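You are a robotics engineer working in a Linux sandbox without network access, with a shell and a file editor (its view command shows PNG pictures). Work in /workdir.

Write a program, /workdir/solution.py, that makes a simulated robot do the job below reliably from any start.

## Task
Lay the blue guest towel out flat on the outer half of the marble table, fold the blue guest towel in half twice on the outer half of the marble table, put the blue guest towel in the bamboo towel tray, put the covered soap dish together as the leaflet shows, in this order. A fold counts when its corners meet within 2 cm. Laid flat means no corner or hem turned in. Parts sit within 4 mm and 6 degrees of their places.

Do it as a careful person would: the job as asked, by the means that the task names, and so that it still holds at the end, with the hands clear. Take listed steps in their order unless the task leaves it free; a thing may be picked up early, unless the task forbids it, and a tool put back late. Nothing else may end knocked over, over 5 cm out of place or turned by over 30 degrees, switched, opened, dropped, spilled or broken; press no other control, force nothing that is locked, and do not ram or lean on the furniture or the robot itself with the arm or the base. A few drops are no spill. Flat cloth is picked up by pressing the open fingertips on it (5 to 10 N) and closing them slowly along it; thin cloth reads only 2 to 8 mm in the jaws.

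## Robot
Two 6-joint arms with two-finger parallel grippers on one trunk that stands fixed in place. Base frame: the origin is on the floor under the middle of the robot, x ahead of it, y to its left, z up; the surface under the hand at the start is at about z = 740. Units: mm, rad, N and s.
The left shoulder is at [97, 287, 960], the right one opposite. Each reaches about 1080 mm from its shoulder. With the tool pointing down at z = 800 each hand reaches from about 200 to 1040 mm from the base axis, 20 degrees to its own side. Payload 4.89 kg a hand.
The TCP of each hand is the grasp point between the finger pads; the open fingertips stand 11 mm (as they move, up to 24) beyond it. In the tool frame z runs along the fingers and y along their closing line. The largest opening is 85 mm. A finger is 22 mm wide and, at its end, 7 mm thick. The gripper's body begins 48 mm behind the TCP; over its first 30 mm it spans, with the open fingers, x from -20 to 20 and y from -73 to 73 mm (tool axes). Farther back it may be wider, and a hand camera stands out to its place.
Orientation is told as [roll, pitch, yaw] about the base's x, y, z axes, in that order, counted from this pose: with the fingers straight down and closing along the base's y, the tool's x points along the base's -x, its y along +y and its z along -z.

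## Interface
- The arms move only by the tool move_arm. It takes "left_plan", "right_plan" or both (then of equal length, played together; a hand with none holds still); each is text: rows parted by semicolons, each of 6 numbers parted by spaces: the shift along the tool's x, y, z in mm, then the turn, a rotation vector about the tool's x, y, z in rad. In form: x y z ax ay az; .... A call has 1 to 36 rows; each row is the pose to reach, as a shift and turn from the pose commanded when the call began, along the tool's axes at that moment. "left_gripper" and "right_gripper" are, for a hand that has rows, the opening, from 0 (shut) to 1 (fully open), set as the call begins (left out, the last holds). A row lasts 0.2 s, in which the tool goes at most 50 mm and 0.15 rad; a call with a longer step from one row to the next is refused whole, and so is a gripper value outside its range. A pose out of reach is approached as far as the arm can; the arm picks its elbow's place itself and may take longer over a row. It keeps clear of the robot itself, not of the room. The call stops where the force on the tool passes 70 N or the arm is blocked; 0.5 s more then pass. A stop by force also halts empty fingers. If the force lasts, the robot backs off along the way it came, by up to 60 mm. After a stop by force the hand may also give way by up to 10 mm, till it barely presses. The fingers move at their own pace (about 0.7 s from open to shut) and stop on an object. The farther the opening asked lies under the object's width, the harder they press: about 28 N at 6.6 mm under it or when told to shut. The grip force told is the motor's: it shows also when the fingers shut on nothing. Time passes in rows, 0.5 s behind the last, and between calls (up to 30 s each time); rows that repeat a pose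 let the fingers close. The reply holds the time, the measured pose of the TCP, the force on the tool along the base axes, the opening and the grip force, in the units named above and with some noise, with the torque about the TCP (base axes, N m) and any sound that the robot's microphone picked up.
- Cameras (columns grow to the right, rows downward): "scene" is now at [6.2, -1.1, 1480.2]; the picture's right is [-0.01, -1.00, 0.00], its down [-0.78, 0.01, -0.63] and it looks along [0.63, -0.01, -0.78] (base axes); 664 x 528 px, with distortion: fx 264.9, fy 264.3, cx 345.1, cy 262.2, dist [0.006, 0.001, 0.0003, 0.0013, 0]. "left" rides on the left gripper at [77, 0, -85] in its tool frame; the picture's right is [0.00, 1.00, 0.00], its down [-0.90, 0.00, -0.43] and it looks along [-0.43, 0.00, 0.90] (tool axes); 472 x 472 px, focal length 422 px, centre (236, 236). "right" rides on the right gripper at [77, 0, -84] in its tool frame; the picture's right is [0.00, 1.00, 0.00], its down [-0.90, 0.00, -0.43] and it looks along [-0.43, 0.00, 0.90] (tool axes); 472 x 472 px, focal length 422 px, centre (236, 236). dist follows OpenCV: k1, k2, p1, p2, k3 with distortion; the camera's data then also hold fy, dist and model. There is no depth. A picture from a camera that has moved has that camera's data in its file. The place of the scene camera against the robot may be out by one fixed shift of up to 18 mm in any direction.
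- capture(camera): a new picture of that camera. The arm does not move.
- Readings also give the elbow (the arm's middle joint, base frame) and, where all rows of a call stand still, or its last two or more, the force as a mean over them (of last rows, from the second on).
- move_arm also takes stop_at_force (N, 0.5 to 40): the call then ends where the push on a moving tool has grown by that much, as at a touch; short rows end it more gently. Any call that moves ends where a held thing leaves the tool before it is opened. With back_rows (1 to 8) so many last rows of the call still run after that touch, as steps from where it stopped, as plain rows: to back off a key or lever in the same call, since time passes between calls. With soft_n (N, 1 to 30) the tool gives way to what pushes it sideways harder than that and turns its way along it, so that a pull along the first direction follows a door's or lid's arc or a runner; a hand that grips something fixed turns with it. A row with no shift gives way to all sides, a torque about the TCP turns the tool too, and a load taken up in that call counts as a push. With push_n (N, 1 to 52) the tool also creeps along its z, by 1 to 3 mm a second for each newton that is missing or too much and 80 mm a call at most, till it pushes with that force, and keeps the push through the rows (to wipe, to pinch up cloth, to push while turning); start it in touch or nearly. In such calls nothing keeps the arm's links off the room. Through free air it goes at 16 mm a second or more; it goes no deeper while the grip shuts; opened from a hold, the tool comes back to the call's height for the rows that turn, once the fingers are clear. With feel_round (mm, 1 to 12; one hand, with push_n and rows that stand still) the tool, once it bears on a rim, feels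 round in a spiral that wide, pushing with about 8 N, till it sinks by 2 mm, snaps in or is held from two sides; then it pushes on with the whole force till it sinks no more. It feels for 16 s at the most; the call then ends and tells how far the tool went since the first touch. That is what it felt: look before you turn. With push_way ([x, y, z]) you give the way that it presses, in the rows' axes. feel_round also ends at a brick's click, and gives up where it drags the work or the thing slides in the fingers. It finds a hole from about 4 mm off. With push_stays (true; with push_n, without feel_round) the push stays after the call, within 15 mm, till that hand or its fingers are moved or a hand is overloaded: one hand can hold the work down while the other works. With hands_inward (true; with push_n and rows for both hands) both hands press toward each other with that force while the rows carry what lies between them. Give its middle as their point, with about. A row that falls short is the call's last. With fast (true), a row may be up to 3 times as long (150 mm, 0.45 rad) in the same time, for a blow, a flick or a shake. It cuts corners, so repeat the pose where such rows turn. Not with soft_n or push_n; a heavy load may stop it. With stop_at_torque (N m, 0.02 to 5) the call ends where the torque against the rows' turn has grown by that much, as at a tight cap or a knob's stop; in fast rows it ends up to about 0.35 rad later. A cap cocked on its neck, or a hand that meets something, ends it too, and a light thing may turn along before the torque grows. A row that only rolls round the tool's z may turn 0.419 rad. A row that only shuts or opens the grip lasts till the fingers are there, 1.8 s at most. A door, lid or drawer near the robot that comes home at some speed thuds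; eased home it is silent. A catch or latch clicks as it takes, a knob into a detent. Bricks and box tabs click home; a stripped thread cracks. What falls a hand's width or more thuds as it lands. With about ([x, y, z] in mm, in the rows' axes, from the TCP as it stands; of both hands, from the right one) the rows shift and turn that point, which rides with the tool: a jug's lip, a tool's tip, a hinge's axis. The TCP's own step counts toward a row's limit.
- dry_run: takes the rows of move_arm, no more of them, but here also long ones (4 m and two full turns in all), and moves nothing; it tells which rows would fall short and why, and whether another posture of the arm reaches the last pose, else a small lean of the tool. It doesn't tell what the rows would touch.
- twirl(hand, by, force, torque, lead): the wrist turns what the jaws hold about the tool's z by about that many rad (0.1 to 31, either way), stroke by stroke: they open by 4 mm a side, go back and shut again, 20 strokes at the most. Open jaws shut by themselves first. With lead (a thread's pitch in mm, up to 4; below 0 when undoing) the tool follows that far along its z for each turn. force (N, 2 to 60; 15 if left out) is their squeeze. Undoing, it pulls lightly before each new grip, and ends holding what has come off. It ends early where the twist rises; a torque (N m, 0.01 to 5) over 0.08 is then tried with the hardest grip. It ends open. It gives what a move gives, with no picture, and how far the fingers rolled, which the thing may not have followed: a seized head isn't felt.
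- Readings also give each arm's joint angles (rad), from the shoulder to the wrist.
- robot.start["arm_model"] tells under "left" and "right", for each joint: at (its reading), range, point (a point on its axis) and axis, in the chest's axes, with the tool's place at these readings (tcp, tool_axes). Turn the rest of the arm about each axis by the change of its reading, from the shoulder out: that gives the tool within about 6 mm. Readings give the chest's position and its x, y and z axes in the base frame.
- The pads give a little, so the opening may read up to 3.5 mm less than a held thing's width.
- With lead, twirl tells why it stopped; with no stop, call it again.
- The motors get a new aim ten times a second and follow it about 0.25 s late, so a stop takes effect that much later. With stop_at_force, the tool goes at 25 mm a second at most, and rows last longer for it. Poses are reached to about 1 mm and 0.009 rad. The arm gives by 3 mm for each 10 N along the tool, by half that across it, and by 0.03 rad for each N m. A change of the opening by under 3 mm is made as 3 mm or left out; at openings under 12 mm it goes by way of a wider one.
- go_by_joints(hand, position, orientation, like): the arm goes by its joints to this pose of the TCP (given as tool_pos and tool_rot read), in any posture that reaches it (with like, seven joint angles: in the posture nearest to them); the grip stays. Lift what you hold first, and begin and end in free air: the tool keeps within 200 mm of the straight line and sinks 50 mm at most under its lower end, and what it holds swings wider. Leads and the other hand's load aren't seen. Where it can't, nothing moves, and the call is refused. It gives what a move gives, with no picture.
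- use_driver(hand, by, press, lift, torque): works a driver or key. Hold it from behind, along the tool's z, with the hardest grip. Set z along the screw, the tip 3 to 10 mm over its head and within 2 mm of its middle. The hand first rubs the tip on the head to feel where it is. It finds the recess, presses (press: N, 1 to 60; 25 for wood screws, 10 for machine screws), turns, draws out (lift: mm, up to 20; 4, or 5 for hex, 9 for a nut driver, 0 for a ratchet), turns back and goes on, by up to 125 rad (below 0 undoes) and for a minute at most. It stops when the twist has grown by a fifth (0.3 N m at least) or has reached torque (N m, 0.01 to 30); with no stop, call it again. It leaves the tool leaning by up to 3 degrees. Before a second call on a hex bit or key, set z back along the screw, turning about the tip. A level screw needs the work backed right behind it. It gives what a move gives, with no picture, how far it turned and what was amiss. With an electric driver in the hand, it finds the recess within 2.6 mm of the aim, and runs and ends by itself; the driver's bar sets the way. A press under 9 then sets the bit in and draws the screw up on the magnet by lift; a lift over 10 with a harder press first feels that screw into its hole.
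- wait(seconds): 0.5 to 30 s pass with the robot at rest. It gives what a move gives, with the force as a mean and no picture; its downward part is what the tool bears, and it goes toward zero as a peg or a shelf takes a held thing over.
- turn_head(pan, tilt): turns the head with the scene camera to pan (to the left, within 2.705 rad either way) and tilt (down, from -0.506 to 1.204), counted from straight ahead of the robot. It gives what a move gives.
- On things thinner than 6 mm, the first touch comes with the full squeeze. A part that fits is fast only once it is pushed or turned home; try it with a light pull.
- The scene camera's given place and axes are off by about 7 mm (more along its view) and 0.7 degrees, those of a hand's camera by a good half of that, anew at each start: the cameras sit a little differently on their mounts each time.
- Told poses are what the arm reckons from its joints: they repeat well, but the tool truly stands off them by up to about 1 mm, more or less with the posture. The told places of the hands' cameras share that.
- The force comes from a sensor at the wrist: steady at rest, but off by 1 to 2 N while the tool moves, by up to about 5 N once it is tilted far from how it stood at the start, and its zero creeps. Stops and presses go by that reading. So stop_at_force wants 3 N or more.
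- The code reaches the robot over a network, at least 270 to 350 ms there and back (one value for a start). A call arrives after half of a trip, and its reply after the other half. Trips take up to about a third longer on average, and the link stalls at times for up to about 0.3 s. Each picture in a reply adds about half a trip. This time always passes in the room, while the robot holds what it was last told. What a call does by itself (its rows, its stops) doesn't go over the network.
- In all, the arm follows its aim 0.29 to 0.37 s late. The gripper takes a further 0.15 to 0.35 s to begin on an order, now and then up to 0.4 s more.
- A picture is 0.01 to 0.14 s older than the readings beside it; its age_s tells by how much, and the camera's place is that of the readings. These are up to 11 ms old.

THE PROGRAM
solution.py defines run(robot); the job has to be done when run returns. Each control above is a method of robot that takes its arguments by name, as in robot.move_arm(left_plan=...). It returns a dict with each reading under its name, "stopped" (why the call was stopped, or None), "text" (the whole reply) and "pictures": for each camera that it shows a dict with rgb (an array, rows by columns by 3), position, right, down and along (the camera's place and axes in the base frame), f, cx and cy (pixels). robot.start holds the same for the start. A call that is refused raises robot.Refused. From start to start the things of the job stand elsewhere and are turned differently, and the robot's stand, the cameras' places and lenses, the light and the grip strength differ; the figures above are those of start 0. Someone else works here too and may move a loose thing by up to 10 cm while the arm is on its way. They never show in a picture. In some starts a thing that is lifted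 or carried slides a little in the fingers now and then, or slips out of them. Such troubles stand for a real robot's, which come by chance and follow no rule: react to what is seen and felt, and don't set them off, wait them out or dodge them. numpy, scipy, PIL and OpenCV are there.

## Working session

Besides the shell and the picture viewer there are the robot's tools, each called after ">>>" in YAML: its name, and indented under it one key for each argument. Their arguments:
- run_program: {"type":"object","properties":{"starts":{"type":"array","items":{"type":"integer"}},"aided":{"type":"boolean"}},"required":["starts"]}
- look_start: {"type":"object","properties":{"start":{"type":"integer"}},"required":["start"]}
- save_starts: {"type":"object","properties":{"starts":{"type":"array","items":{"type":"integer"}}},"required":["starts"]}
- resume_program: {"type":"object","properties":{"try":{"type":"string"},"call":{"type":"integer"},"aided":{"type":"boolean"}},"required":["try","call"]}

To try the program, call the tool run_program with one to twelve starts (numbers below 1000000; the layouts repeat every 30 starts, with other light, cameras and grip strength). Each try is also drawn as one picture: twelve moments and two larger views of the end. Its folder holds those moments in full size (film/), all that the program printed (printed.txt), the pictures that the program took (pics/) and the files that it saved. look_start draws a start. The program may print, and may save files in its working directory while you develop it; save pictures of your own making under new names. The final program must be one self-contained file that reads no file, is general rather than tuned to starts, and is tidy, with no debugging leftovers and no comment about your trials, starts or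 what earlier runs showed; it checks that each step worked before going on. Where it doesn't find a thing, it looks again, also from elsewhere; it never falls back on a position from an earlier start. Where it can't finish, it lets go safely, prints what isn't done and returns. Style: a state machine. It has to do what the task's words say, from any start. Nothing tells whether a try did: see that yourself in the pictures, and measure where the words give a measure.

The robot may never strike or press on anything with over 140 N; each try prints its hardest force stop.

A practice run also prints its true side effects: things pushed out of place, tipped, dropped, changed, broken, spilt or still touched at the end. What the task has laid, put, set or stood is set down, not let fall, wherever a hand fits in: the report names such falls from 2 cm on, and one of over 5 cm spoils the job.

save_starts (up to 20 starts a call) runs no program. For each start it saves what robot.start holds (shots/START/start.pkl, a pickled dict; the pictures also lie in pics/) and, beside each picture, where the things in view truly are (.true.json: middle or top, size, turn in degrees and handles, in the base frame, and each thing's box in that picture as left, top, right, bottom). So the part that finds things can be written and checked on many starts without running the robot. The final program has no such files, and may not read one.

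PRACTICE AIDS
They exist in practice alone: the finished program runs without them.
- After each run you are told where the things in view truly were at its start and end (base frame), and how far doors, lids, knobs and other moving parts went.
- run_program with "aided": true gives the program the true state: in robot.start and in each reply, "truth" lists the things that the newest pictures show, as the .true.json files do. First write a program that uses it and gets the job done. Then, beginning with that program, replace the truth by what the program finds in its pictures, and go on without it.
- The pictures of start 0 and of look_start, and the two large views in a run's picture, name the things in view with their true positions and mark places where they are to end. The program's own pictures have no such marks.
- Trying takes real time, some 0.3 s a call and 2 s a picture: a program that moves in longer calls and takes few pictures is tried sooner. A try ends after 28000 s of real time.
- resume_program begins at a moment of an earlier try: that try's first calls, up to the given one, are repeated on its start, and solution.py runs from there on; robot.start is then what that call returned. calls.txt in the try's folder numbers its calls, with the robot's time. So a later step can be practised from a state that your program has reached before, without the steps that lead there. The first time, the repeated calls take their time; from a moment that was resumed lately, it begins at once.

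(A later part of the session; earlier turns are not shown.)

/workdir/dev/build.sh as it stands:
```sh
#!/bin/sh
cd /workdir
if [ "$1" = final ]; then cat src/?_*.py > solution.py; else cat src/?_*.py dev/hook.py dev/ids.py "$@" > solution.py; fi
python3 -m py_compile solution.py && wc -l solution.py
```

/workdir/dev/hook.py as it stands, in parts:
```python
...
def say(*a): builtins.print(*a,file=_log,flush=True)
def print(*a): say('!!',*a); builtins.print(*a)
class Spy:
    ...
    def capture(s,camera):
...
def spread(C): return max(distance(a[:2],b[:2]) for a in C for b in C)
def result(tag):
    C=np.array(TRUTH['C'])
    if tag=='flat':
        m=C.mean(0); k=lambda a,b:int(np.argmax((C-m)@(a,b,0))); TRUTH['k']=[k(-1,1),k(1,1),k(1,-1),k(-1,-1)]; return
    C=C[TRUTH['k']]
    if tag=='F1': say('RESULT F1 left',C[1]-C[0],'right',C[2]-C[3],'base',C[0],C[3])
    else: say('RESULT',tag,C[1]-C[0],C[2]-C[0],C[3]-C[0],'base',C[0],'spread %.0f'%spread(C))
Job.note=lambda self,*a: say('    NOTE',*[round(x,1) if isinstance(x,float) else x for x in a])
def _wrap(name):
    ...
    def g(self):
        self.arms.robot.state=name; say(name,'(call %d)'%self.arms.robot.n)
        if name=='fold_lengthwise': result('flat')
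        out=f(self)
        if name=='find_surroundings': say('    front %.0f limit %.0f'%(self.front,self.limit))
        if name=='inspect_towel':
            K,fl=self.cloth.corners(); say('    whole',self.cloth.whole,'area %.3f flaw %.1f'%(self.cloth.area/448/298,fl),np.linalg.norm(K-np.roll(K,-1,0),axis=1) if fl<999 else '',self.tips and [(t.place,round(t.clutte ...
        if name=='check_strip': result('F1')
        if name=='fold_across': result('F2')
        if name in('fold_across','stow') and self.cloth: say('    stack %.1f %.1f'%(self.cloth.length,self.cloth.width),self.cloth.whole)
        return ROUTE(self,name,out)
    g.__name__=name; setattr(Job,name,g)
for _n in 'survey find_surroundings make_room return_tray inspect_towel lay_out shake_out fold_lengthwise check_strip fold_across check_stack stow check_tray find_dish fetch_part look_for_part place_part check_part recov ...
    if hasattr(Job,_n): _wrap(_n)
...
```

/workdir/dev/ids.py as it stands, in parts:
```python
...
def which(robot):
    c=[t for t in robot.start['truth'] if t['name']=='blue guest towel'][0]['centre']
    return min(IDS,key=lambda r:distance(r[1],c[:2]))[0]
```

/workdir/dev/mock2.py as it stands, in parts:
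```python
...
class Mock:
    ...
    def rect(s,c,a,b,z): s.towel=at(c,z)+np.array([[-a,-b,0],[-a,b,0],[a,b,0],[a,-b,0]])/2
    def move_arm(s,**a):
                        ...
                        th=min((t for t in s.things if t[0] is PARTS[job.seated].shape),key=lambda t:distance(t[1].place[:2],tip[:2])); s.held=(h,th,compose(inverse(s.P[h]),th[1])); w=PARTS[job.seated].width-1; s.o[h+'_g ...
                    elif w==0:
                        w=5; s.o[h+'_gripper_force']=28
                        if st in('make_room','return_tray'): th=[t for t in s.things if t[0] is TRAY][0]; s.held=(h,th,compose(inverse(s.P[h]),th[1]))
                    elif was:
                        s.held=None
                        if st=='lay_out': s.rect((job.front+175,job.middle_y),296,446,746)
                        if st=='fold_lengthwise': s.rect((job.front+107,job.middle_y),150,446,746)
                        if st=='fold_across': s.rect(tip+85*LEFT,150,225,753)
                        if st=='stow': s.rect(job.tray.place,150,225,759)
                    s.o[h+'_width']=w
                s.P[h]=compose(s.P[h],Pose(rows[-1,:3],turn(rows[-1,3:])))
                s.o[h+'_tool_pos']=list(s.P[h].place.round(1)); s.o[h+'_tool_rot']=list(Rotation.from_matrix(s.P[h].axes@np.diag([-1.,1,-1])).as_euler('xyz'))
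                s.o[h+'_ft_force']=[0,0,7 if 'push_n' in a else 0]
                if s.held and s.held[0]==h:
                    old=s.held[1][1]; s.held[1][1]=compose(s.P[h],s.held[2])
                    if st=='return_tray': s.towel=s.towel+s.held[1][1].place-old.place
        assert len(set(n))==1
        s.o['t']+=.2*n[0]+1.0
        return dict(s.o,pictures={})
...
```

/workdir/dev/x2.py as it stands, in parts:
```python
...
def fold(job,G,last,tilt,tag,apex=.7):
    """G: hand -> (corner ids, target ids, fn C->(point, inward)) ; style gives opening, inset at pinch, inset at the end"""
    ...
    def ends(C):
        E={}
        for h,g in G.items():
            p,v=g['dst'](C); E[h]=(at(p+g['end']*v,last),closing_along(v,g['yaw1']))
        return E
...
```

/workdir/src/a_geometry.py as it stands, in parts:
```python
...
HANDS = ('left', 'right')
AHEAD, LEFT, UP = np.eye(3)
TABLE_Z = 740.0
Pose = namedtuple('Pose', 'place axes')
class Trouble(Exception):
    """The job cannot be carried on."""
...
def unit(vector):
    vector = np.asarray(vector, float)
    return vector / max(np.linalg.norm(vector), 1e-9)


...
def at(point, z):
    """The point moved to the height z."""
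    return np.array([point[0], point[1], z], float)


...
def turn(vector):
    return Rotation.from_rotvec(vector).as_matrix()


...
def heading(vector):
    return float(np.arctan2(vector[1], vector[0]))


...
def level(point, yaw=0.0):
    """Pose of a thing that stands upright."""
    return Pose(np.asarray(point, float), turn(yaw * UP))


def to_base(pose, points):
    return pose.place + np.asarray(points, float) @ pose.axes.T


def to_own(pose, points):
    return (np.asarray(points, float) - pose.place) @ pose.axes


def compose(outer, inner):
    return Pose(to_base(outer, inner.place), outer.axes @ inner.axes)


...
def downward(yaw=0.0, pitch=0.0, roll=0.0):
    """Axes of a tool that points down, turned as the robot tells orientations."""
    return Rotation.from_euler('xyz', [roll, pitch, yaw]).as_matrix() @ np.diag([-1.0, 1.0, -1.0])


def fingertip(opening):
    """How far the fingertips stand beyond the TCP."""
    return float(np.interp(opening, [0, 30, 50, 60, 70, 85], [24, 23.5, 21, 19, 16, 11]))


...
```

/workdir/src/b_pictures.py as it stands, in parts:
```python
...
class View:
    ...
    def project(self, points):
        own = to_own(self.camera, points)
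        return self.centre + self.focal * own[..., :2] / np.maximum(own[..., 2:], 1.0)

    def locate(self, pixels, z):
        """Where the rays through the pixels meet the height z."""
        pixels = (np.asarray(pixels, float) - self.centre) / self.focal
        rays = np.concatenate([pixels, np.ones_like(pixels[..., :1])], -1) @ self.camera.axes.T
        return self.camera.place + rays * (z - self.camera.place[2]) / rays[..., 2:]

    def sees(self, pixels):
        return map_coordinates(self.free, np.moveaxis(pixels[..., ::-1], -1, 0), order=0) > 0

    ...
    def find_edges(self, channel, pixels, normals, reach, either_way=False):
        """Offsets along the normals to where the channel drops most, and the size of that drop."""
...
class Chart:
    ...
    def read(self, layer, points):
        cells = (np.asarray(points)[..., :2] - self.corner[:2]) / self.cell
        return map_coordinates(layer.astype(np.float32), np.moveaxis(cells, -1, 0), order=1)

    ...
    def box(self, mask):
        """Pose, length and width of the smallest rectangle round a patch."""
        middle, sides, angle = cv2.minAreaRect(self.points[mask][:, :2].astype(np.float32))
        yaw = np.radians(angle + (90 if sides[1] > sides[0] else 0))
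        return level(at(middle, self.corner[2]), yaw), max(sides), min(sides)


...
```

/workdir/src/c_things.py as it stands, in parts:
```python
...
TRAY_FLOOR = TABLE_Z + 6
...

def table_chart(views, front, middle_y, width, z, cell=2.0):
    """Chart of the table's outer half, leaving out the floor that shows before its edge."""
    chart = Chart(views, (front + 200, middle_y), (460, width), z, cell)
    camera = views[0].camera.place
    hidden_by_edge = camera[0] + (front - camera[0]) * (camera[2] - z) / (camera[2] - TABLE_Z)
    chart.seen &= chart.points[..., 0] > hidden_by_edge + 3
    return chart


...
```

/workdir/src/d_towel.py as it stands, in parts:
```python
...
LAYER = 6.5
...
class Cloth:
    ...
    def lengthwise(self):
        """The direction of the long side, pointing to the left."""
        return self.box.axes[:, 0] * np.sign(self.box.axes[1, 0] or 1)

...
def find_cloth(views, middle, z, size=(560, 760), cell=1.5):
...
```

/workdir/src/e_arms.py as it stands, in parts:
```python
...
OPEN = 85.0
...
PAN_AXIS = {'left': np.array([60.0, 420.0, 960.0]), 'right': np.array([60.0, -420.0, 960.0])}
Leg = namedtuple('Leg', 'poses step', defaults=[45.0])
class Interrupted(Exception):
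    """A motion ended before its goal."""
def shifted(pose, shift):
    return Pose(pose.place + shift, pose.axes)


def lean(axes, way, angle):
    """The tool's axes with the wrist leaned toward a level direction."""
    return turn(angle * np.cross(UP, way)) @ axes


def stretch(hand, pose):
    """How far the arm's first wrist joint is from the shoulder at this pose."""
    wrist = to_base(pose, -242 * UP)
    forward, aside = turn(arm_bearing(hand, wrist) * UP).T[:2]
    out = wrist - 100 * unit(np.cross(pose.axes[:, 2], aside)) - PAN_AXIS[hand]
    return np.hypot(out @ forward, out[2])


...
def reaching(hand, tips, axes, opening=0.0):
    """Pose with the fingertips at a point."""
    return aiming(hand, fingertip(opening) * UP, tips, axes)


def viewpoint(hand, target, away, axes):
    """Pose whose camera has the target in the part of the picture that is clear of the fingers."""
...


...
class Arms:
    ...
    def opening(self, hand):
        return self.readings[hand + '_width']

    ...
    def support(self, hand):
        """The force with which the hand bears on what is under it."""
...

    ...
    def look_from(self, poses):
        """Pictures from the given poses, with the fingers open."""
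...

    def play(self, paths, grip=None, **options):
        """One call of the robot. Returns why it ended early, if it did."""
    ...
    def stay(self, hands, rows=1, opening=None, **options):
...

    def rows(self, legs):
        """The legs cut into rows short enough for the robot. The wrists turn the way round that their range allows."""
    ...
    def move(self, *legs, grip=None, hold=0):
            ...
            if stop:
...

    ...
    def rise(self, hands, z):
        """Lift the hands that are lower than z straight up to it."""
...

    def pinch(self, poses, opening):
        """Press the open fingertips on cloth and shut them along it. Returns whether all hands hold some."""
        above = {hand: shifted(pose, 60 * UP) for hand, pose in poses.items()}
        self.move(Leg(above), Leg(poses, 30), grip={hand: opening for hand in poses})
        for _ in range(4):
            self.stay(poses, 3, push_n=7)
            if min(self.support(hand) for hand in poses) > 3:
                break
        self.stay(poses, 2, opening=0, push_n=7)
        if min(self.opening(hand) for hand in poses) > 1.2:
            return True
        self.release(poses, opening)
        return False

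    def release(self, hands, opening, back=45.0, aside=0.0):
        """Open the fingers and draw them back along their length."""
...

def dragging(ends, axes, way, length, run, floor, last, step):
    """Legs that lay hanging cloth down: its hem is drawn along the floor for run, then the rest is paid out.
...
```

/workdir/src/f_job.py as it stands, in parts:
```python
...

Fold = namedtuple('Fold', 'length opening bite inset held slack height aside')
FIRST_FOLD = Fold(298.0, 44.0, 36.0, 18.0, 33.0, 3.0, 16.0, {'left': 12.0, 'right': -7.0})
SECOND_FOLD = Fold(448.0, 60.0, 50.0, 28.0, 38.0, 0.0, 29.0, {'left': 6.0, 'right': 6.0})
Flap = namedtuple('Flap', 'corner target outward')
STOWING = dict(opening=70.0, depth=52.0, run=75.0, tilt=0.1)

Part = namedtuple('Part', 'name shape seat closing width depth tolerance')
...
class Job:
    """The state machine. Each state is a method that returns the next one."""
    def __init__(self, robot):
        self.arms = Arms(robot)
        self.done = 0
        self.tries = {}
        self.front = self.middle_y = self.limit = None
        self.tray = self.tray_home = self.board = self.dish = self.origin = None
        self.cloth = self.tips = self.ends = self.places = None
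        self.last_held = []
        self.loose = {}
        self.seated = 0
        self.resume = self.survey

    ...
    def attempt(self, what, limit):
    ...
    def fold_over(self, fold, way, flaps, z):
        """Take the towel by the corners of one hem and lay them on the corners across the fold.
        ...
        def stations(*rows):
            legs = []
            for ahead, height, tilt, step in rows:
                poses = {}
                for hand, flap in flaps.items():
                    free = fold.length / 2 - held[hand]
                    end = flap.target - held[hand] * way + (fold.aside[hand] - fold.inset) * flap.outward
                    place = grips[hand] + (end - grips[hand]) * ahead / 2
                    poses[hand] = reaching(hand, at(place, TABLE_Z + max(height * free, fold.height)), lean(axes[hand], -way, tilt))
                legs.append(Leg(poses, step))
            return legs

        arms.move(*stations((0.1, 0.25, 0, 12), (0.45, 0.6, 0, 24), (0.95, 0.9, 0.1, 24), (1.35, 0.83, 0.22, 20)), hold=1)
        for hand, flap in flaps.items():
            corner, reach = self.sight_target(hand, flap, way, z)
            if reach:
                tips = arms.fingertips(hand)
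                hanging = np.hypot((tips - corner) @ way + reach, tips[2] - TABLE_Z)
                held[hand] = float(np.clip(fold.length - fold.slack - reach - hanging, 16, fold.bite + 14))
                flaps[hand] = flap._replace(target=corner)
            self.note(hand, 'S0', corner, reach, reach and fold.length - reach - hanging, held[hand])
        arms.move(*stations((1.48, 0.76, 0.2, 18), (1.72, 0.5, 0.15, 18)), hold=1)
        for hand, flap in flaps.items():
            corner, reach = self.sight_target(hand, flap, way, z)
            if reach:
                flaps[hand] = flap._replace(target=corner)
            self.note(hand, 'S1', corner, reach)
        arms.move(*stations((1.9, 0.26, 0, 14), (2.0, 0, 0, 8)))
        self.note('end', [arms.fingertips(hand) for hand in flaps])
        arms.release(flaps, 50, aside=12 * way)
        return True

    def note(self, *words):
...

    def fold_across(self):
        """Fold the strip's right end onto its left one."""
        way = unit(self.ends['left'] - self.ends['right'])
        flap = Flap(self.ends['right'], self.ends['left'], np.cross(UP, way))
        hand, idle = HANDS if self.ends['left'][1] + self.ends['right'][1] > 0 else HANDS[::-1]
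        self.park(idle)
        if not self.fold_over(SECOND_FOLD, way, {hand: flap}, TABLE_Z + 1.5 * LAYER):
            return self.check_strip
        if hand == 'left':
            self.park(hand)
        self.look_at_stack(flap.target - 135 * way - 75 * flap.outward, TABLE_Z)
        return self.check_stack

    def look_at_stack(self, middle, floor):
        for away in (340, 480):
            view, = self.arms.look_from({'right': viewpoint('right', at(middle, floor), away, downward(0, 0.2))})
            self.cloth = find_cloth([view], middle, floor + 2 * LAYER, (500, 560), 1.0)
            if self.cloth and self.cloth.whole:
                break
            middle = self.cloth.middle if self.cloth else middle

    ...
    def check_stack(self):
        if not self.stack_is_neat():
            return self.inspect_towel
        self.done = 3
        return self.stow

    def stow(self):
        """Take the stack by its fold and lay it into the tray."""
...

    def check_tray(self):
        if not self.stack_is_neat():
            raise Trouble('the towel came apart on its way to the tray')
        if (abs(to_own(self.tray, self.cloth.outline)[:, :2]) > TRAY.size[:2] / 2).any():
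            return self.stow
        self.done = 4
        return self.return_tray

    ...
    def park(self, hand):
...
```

View /workdir/dev/a.png

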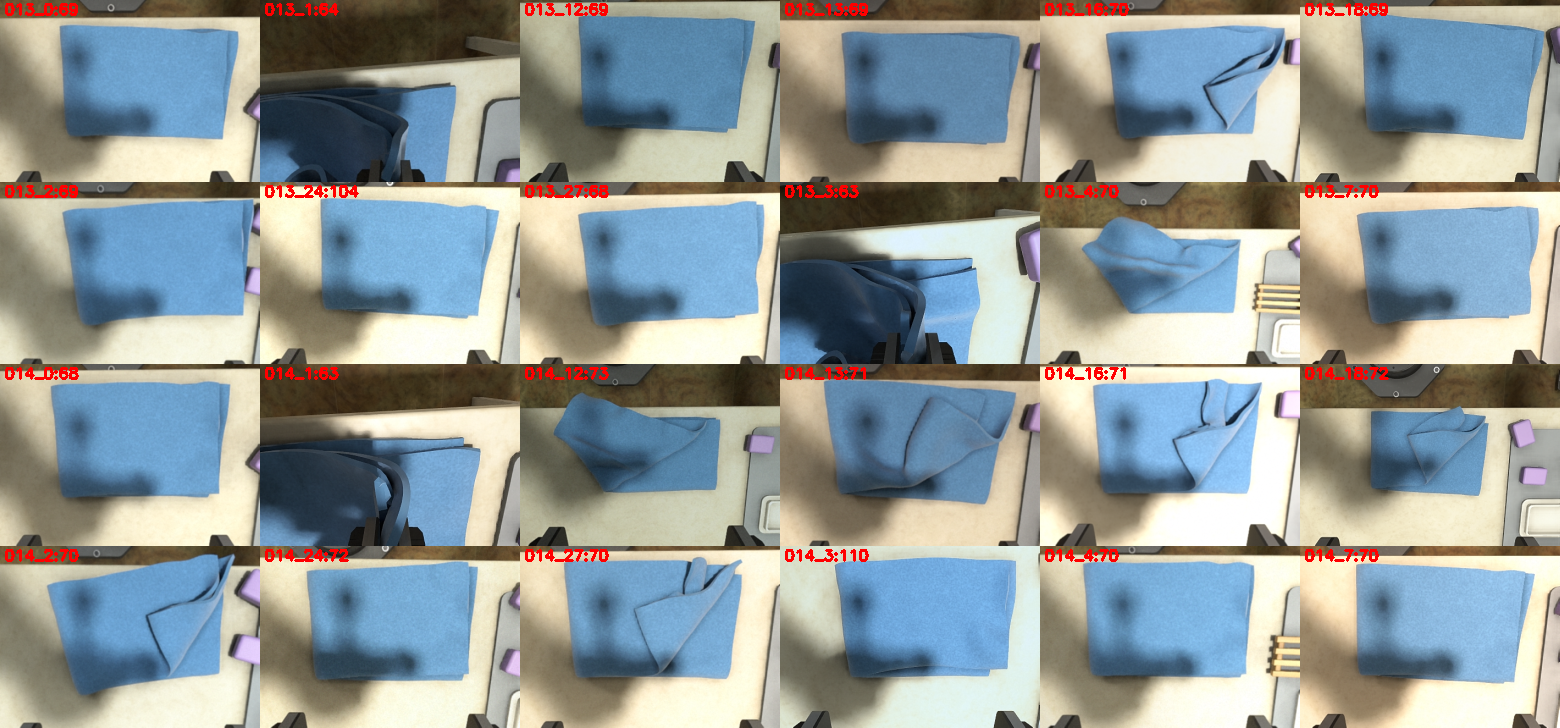

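```bash
cd /workdir; python3 - <<'E'
p='src/f_job.py'; s=open(p).read()
s=s.replace("""Fold = namedtuple('Fold', 'length opening bite inset held slack height aside')
FIRST_FOLD = Fold(298.0, 44.0, 36.0, 18.0, 33.0, 3.0, 16.0, {'left': 12.0, 'right': -7.0})
SECOND_FOLD = Fold(448.0, 60.0, 50.0, 28.0, 38.0, 0.0, 29.0, {'left': 6.0, 'right': 6.0})
""","""Fold = namedtuple('Fold', 'length opening bite inset held slack height swing aside')
FIRST_FOLD = Fold(298.0, 44.0, 36.0, 18.0, 33.0, 3.0, 16.0, 0.0, {'left': -5.0, 'right': 10.0})
SECOND_FOLD = Fold(448.0, 60.0, 50.0, 55.0, 38.0, 0.0, 29.0, 0.4, {'left': 2.0, 'right': 2.0})
""")
s=s.replace("STOWING = dict(opening=70.0, depth=52.0, run=75.0, tilt=0.1)\n","""
OVERHANG = 30.0             # of the folded towel's corners over the table's edge, for a finger to get under them
CLAMP = dict(lean=1.15, yaw=0.35, bite=32.0, drag=0.4, lay=0.7, run=35.0)
""")
s=s.replace("""            for ahead, height, tilt, step in rows:""","""            for ahead, height, tilt, swing, step in rows:""")
s=s.replace("""                    poses[hand] = reaching(hand, at(place, TABLE_Z + max(height * free, fold.height)), lean(axes[hand], -way, tilt))
""","""                    swung = turn(swing * fold.swing * np.cross(way, flap.outward)) @ axes[hand]
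                    poses[hand] = reaching(hand, at(place, TABLE_Z + max(height * free, fold.height)), lean(swung, -way, tilt))
""")
s=s.replace("stations((0.1, 0.25, 0, 12), (0.45, 0.6, 0, 24), (0.95, 0.9, 0.1, 24), (1.35, 0.83, 0.22, 20))","stations((0.1, 0.25, 0, 0.3, 12), (0.45, 0.6, 0, 1, 24), (0.95, 0.9, 0.1, 1, 24), (1.35, 0.83, 0.22, 0.8, 20))")
s=s.replace("stations((1.48, 0.76, 0.2, 18), (1.72, 0.5, 0.15, 18))","stations((1.48, 0.78, 0.2, 0.7, 18), (1.72, 0.56, 0.15, 0.6, 18))")
s=s.replace("stations((1.9, 0.26, 0, 14), (2.0, 0, 0, 8))","stations((1.9, 0.32, 0, 0.4, 14), (2.0, 0, 0, 0, 8))")
a=s.index("    def fold_across(self):"); b=s.index("    def look_at_stack(")
s=s[:a]+'''    def fold_across(self):
        """Fold the strip's left end onto its right one."""
        way = unit(self.ends['right'] - self.ends['left'])
        flap = Flap(self.ends['left'], self.ends['right'], np.cross(way, UP))
        hand, idle = HANDS if self.ends['left'][1] + self.ends['right'][1] > 0 else HANDS[::-1]
        self.park(idle)
        if not self.fold_over(SECOND_FOLD, way, {hand: flap}, TABLE_Z + 1.5 * LAYER):
            return self.check_strip
        if hand == 'left':
            self.park(hand)
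        self.look_at_stack(flap.target - 112 * way - 75 * flap.outward, TABLE_Z)
        return self.check_stack

'''+s[b:]
a=s.index("        return self.stow\n\n    def stow(self):"); b=s.index("    def check_tray(self):")
s=s[:a]+'''        return self.slide_to_edge

    def open_corner(self):
        """The corner of the folded towel where its own four corners lie."""
        along = self.cloth.lengthwise()
        outward = np.cross(UP, along)
        guess = self.cloth.box.place + outward * self.cloth.width / 2 - along * self.cloth.length / 2
        corner, flaw = self.cloth.corner(outward, -along, guess)
        return corner if flaw < 30 else guess

    def slide_stack(self, pivot, goal, yaw):
        """Press on the folded towel and slide it so that the pivot comes to the goal, turning it by yaw."""
        arms, middle = self.arms, self.cloth.middle
        start = reaching('right', at(middle + 15 * unit(at(goal - pivot, 0)), middle[2] + 14), downward(), OPEN)
        arms.move(Leg({'right': shifted(start, 50 * UP)}), Leg({'right': start}, 25), grip={'right': OPEN})
        arms.press(['right'], 5)
        end = compose(level(at(goal, 0), yaw), shifted(arms.aim['right'], -at(pivot, 0)))
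        stop = arms.play(arms.rows([Leg({'right': end}, 12)]), push_n=5)
        if stop:
            raise Interrupted(stop)
        arms.rise(['right'], 840)

    def slide_to_edge(self):
        """Bring the folded towel's corners out over the table's edge, where the right hand has room."""
        self.attempt('slide the towel to the edge', 5)
        corner = self.open_corner()
        roomy = PAN_AXIS['right'][1] + 200 + np.sqrt(max(350 ** 2 - (self.front - 150) ** 2, 0))
        goal = np.array([self.front - OVERHANG, min(max(corner[1], roomy), self.limit - 255), 0])
        self.slide_stack(corner, goal, np.pi / 2 - heading(self.cloth.lengthwise()))
        self.look_at_stack(goal + (75, 80, 0), TABLE_Z, 0.3)
        if not self.cloth:
            return self.inspect_towel
        self.front = sight_front_edge(self.view, self.front, goal[1] - 100, goal[1] - 25)
        self.note('edge', self.front, self.open_corner())
        return self.stow if abs(self.front - self.open_corner()[0] - OVERHANG) < 7 else self.slide_to_edge

    def stow(self):
        """Clamp the four corners from above and below and lay the towel into the tray with a drag."""
        self.attempt('put the towel in the tray', 4)
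        arms, v = self.arms, CLAMP
        corner, upright = self.open_corner(), downward(-v['yaw'])
        inward = upright[:, 1]
        axes = lean(upright, -inward, v['lean'])
        spot = np.array([self.front - 15, corner[1] + v['bite'], TABLE_Z])

        def lower_finger_at(shift, opening):
            return Pose(spot + shift - axes @ (0, -opening / 2, fingertip(opening)), axes)

        outside = -70 * inward
        arms.move(Leg({'right': lower_finger_at(outside + 90 * UP, OPEN)}), grip={'right': OPEN})
        arms.move(Leg({'right': lower_finger_at(outside - 38 * UP, OPEN)}, 30), Leg({'right': lower_finger_at(-38 * UP, OPEN)}, 15))
        self.note('look', 'round')
        arms.move(Leg({'right': lower_finger_at(-10 * UP, 48)}, 6), grip={'right': 48}, hold=1)
        self.note('look', 'half')
        arms.move(Leg({'right': lower_finger_at(5 * UP, 14)}, 4), grip={'right': 0}, hold=2)
        self.note('look', 'clamped')
        if arms.opening('right') < 3:
            raise Trouble('could not take the towel')
        along = self.tray.axes[:, 0] * np.sign(self.tray.axes[1, 0])
        across = np.cross(along, UP)
        way = -np.cos(v['drag']) * along - np.sin(v['drag']) * across
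        end = self.tray.place - (112 - v['bite'] + 8) * along - 60 * across
        laying = downward(heading(across) - v['yaw'])
        legs = dragging({'right': end}, {'right': laying}, way, 235, v['run'], TRAY_FLOOR, 20, 20)
        legs = [Leg({'right': reaching('right', to_base(leg.poses['right'], 24 * UP), lean(laying, -laying[:, 1], v['lay'] * share))}, leg.step)
                for leg, share in zip(legs, (0, 0, 0, 0, 0.3, 0.7, 1, 1))]
        arms.move(Leg({'right': shifted(arms.aim['right'], 60 * UP + 10 * AHEAD)}, 18),
                  Leg({'right': reaching('right', spot + (80, 70, 285), laying)}, 30), legs[0], hold=3)
        self.note('look', 'hanging')
        arms.move(*legs[1:])
        self.note('look', 'laid')
        arms.release(['right'], 40)
        self.look_at_stack(self.tray.place, TRAY_FLOOR)
        return self.check_tray

'''+s[b:]
s=s.replace("""    def look_at_stack(self, middle, floor):
        for away in (340, 480):
            view, = self.arms.look_from({'right': viewpoint('right', at(middle, floor), away, downward(0, 0.2))})
            self.cloth = find_cloth([view], middle,""","""    def look_at_stack(self, middle, floor, pitch=0.2):
        for away in (340, 480):
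            self.view, = self.arms.look_from({'right': viewpoint('right', at(middle, floor), away, downward(0, pitch))})
            self.cloth = find_cloth([self.view], middle,""")
s=s.replace("self.cloth = self.tips = self.ends","self.view = self.cloth = self.tips = self.ends")
s=s.replace("""TRAY.size[:2] / 2).any():
            return self.stow""","""TRAY.size[:2] / 2).any():
            raise Trouble('the towel hangs out of the tray')""")
open(p,'w').write(s)
p='src/e_arms.py'; s=open(p).read()
s=s.replace("""        for _ in range(4):
            self.stay(poses, 3, push_n=7)
            if min(self.support(hand) for hand in poses) > 3:
                break
""","""        self.press(poses, 7)
""")
s=s.replace("""    def pinch(self, poses, opening):""","""    def press(self, hands, force):
        \"\"\"Let the hands sink till they bear on what is under them.\"\"\"
        for _ in range(4):
            self.stay(hands, 3, push_n=force)
            if min(self.support(hand) for hand in hands) > 0.45 * force:
                break

    def pinch(self, poses, opening):""")
open(p,'w').write(s)
p='src/c_things.py'; s=open(p).read()
s=s.replace("def table_chart(","""def sight_front_edge(view, front, y_from, y_to):
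    \"\"\"x of the table's front edge along a stretch of it, from a close picture taken over the table.\"\"\"
    points = np.linspace((front, y_from, TABLE_Z), (front, y_to, TABLE_Z), 30)
    pixels = view.project(points)
    outward = unit(view.project(points[0] - AHEAD) - pixels[0])
    offsets, strength = view.find_edges(brightness, pixels, np.tile(outward, (len(pixels), 1)), 10)
    edge = view.locate(pixels + np.outer(offsets, outward), TABLE_Z)[view.sees(pixels) & (strength > 15), 0]
    return float(np.median(edge)) if len(edge) > 10 else front


def table_chart(""")
open(p,'w').write(s)
p='dev/hook.py'; s=open(p).read()
s=s.replace("""    else: say('RESULT',tag,C[1]-C[0],C[2]-C[0],C[3]-C[0],'base',C[0],'spread %.0f'%spread(C))""","""    else: say('RESULT',tag,C[2]-C[3],C[1]-C[3],C[0]-C[3],'base',C[3],'spread %.0f'%spread(C))""")
s=s.replace("""Job.note=lambda self,*a: say('    NOTE',*[round(x,1) if isinstance(x,float) else x for x in a])""","""def _note(self,*a):
    if a[0]=='look': self.arms.robot.capture('right'); result(a[1]); return
    say('    NOTE',*[round(x,1) if isinstance(x,float) else x for x in a])
Job.note=_note""")
s=s.replace("if name=='fold_across': result('F2')","if name=='fold_across': result('F2')\n        if name in('slide_to_edge','stow'): result(name)")
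s=s.replace("check_stack stow","check_stack slide_to_edge stow")
open(p,'w').write(s)
p='dev/mock2.py'; s=open(p).read()
s=s.replace("s.rect(tip+85*LEFT,150,225,753)","s.rect((job.front+107,job.middle_y-112),150,225,753)")
s=s.replace("                s.P[h]=compose(s.P[h],Pose(rows[-1,:3],turn(rows[-1,3:])))\n","                P0=s.P[h]; s.P[h]=compose(s.P[h],Pose(rows[-1,:3],turn(rows[-1,3:])))\n                if st=='slide_to_edge' and 'push_n' in a: s.towel=to_base(s.P[h],to_own(P0,s.towel))\n                for r in rows:\n                    if stretch(h,compose(P0,Pose(r[:3],turn(r[3:]))))>812: print('REACH',st,h,to_base(P0,r[:3]).round())\n")
open(p,'w').write(s)
E
cat > dev/x5.py <<'E'
VAR={0:(45,.0,50),12:(60,.4,50),4:(75,0,50),1:(45,.5,50),3:(60,0,50),13:(60,.4,64),10:(75,.3,50),7:(45,.5,64),18:(60,0,64),24:(45,.5,50),16:(60,.4,50),25:(60,0,50)}
def SETUP(job,robot):
    global SECOND_FOLD
    job.id=which(robot); v=VAR[job.id]; say('start',job.id,v); SECOND_FOLD=SECOND_FOLD._replace(inset=v[0],swing=v[1],bite=v[2],opening=60 if v[2]<60 else 66,held=v[2]-12)
Job.stack_is_neat=lambda self: self.cloth and self.cloth.length<280 and self.cloth.width<190
def ROUTE(job,name,out):
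    if name=='return_tray' and out==job.find_dish: job.look_at_stack(job.tray.place,TRAY_FLOOR); result('end'); return job.finish
    if name in('check_stack','slide_to_edge') and out==job.inspect_towel: return None
    if name in('fold_lengthwise','check_strip') and out==job.inspect_towel and job.tries['lay the towel out flat']>3: return None
    if name=='inspect_towel' and job.tries['lay the towel out flat']>4 and out!=job.fold_lengthwise: return None
    if out==job.recover or name=='recover': return None
    return out
E
dev/build.sh dev/x5.py; for n in 0 3 10 25 1; do python3 dev/mock2.py $n | tail -7; done; sed -n '/^slide_to_edge/,/^return/p' /tmp/mock/log.txt | grep -v -E "RESULT|towel"
```

```text
1620 solution.py
Not done: put the soap dish together
sim time 176.7499999999999
Not done: put the soap dish together
sim time 182.3499999999999
Not done: put the soap dish together
sim time 181.94999999999987
Not done: put the soap dish together
sim time 172.5499999999999
Not done: put the soap dish together
sim time 180.1499999999999
slide_to_edge (call 70)
   71 125.6  6 r [543.1  38.2 778. ] F[0 0 0] w85.0  
   72 127.2  3 r [543.1  38.2 778. ] F[0 0 7] w85.0 push_n 
   73 129.6  7 r [480.4  84.3 778. ] F[0 0 7] w85.0 push_n 
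   74 131.0  2 r [480.4  84.3 840. ] F[0 0 0] w85.0  
   75 133.0  5 r [549.4  43.5 976.1] F[0 0 0] w85.0  
    NOTE edge 447.9 [418.  -37.5 753. ]
stow (call 76)
   77 136.6 11 r [411.5 -64.4 873.3] F[0 0 0] w85.0  
   78 139.6 10 r [435.4   1.3 745.3] F[0 0 0] w85.0  
   80 141.9  5 r [429.6 -14.6 760.6] F[0 0 0] w48.0  
   82 144.3  5 r [426.5 -23.2 761.1] F[0 0 0] w5.0  
   84 150.2 23 r [ 662.4 -169.1 1045. ] F[0 0 0] w5.0  
   86 156.4 24 r [ 516.2 -414.3  784.4] F[0 0 0] w5.0  
   88 157.9  1 r [ 516.2 -414.3  784.4] F[0 0 0] w40.0  
   89 159.5  3 r [ 502.6 -439.8  818.8] F[0 0 0] w40.0  
   90 162.5 10 r [ 627.8 -321.9  986.6] F[0 0 0] w85.0  
    stack 224.0 148.0 True
check_tray (call 91)
return_tray (call 91)
```

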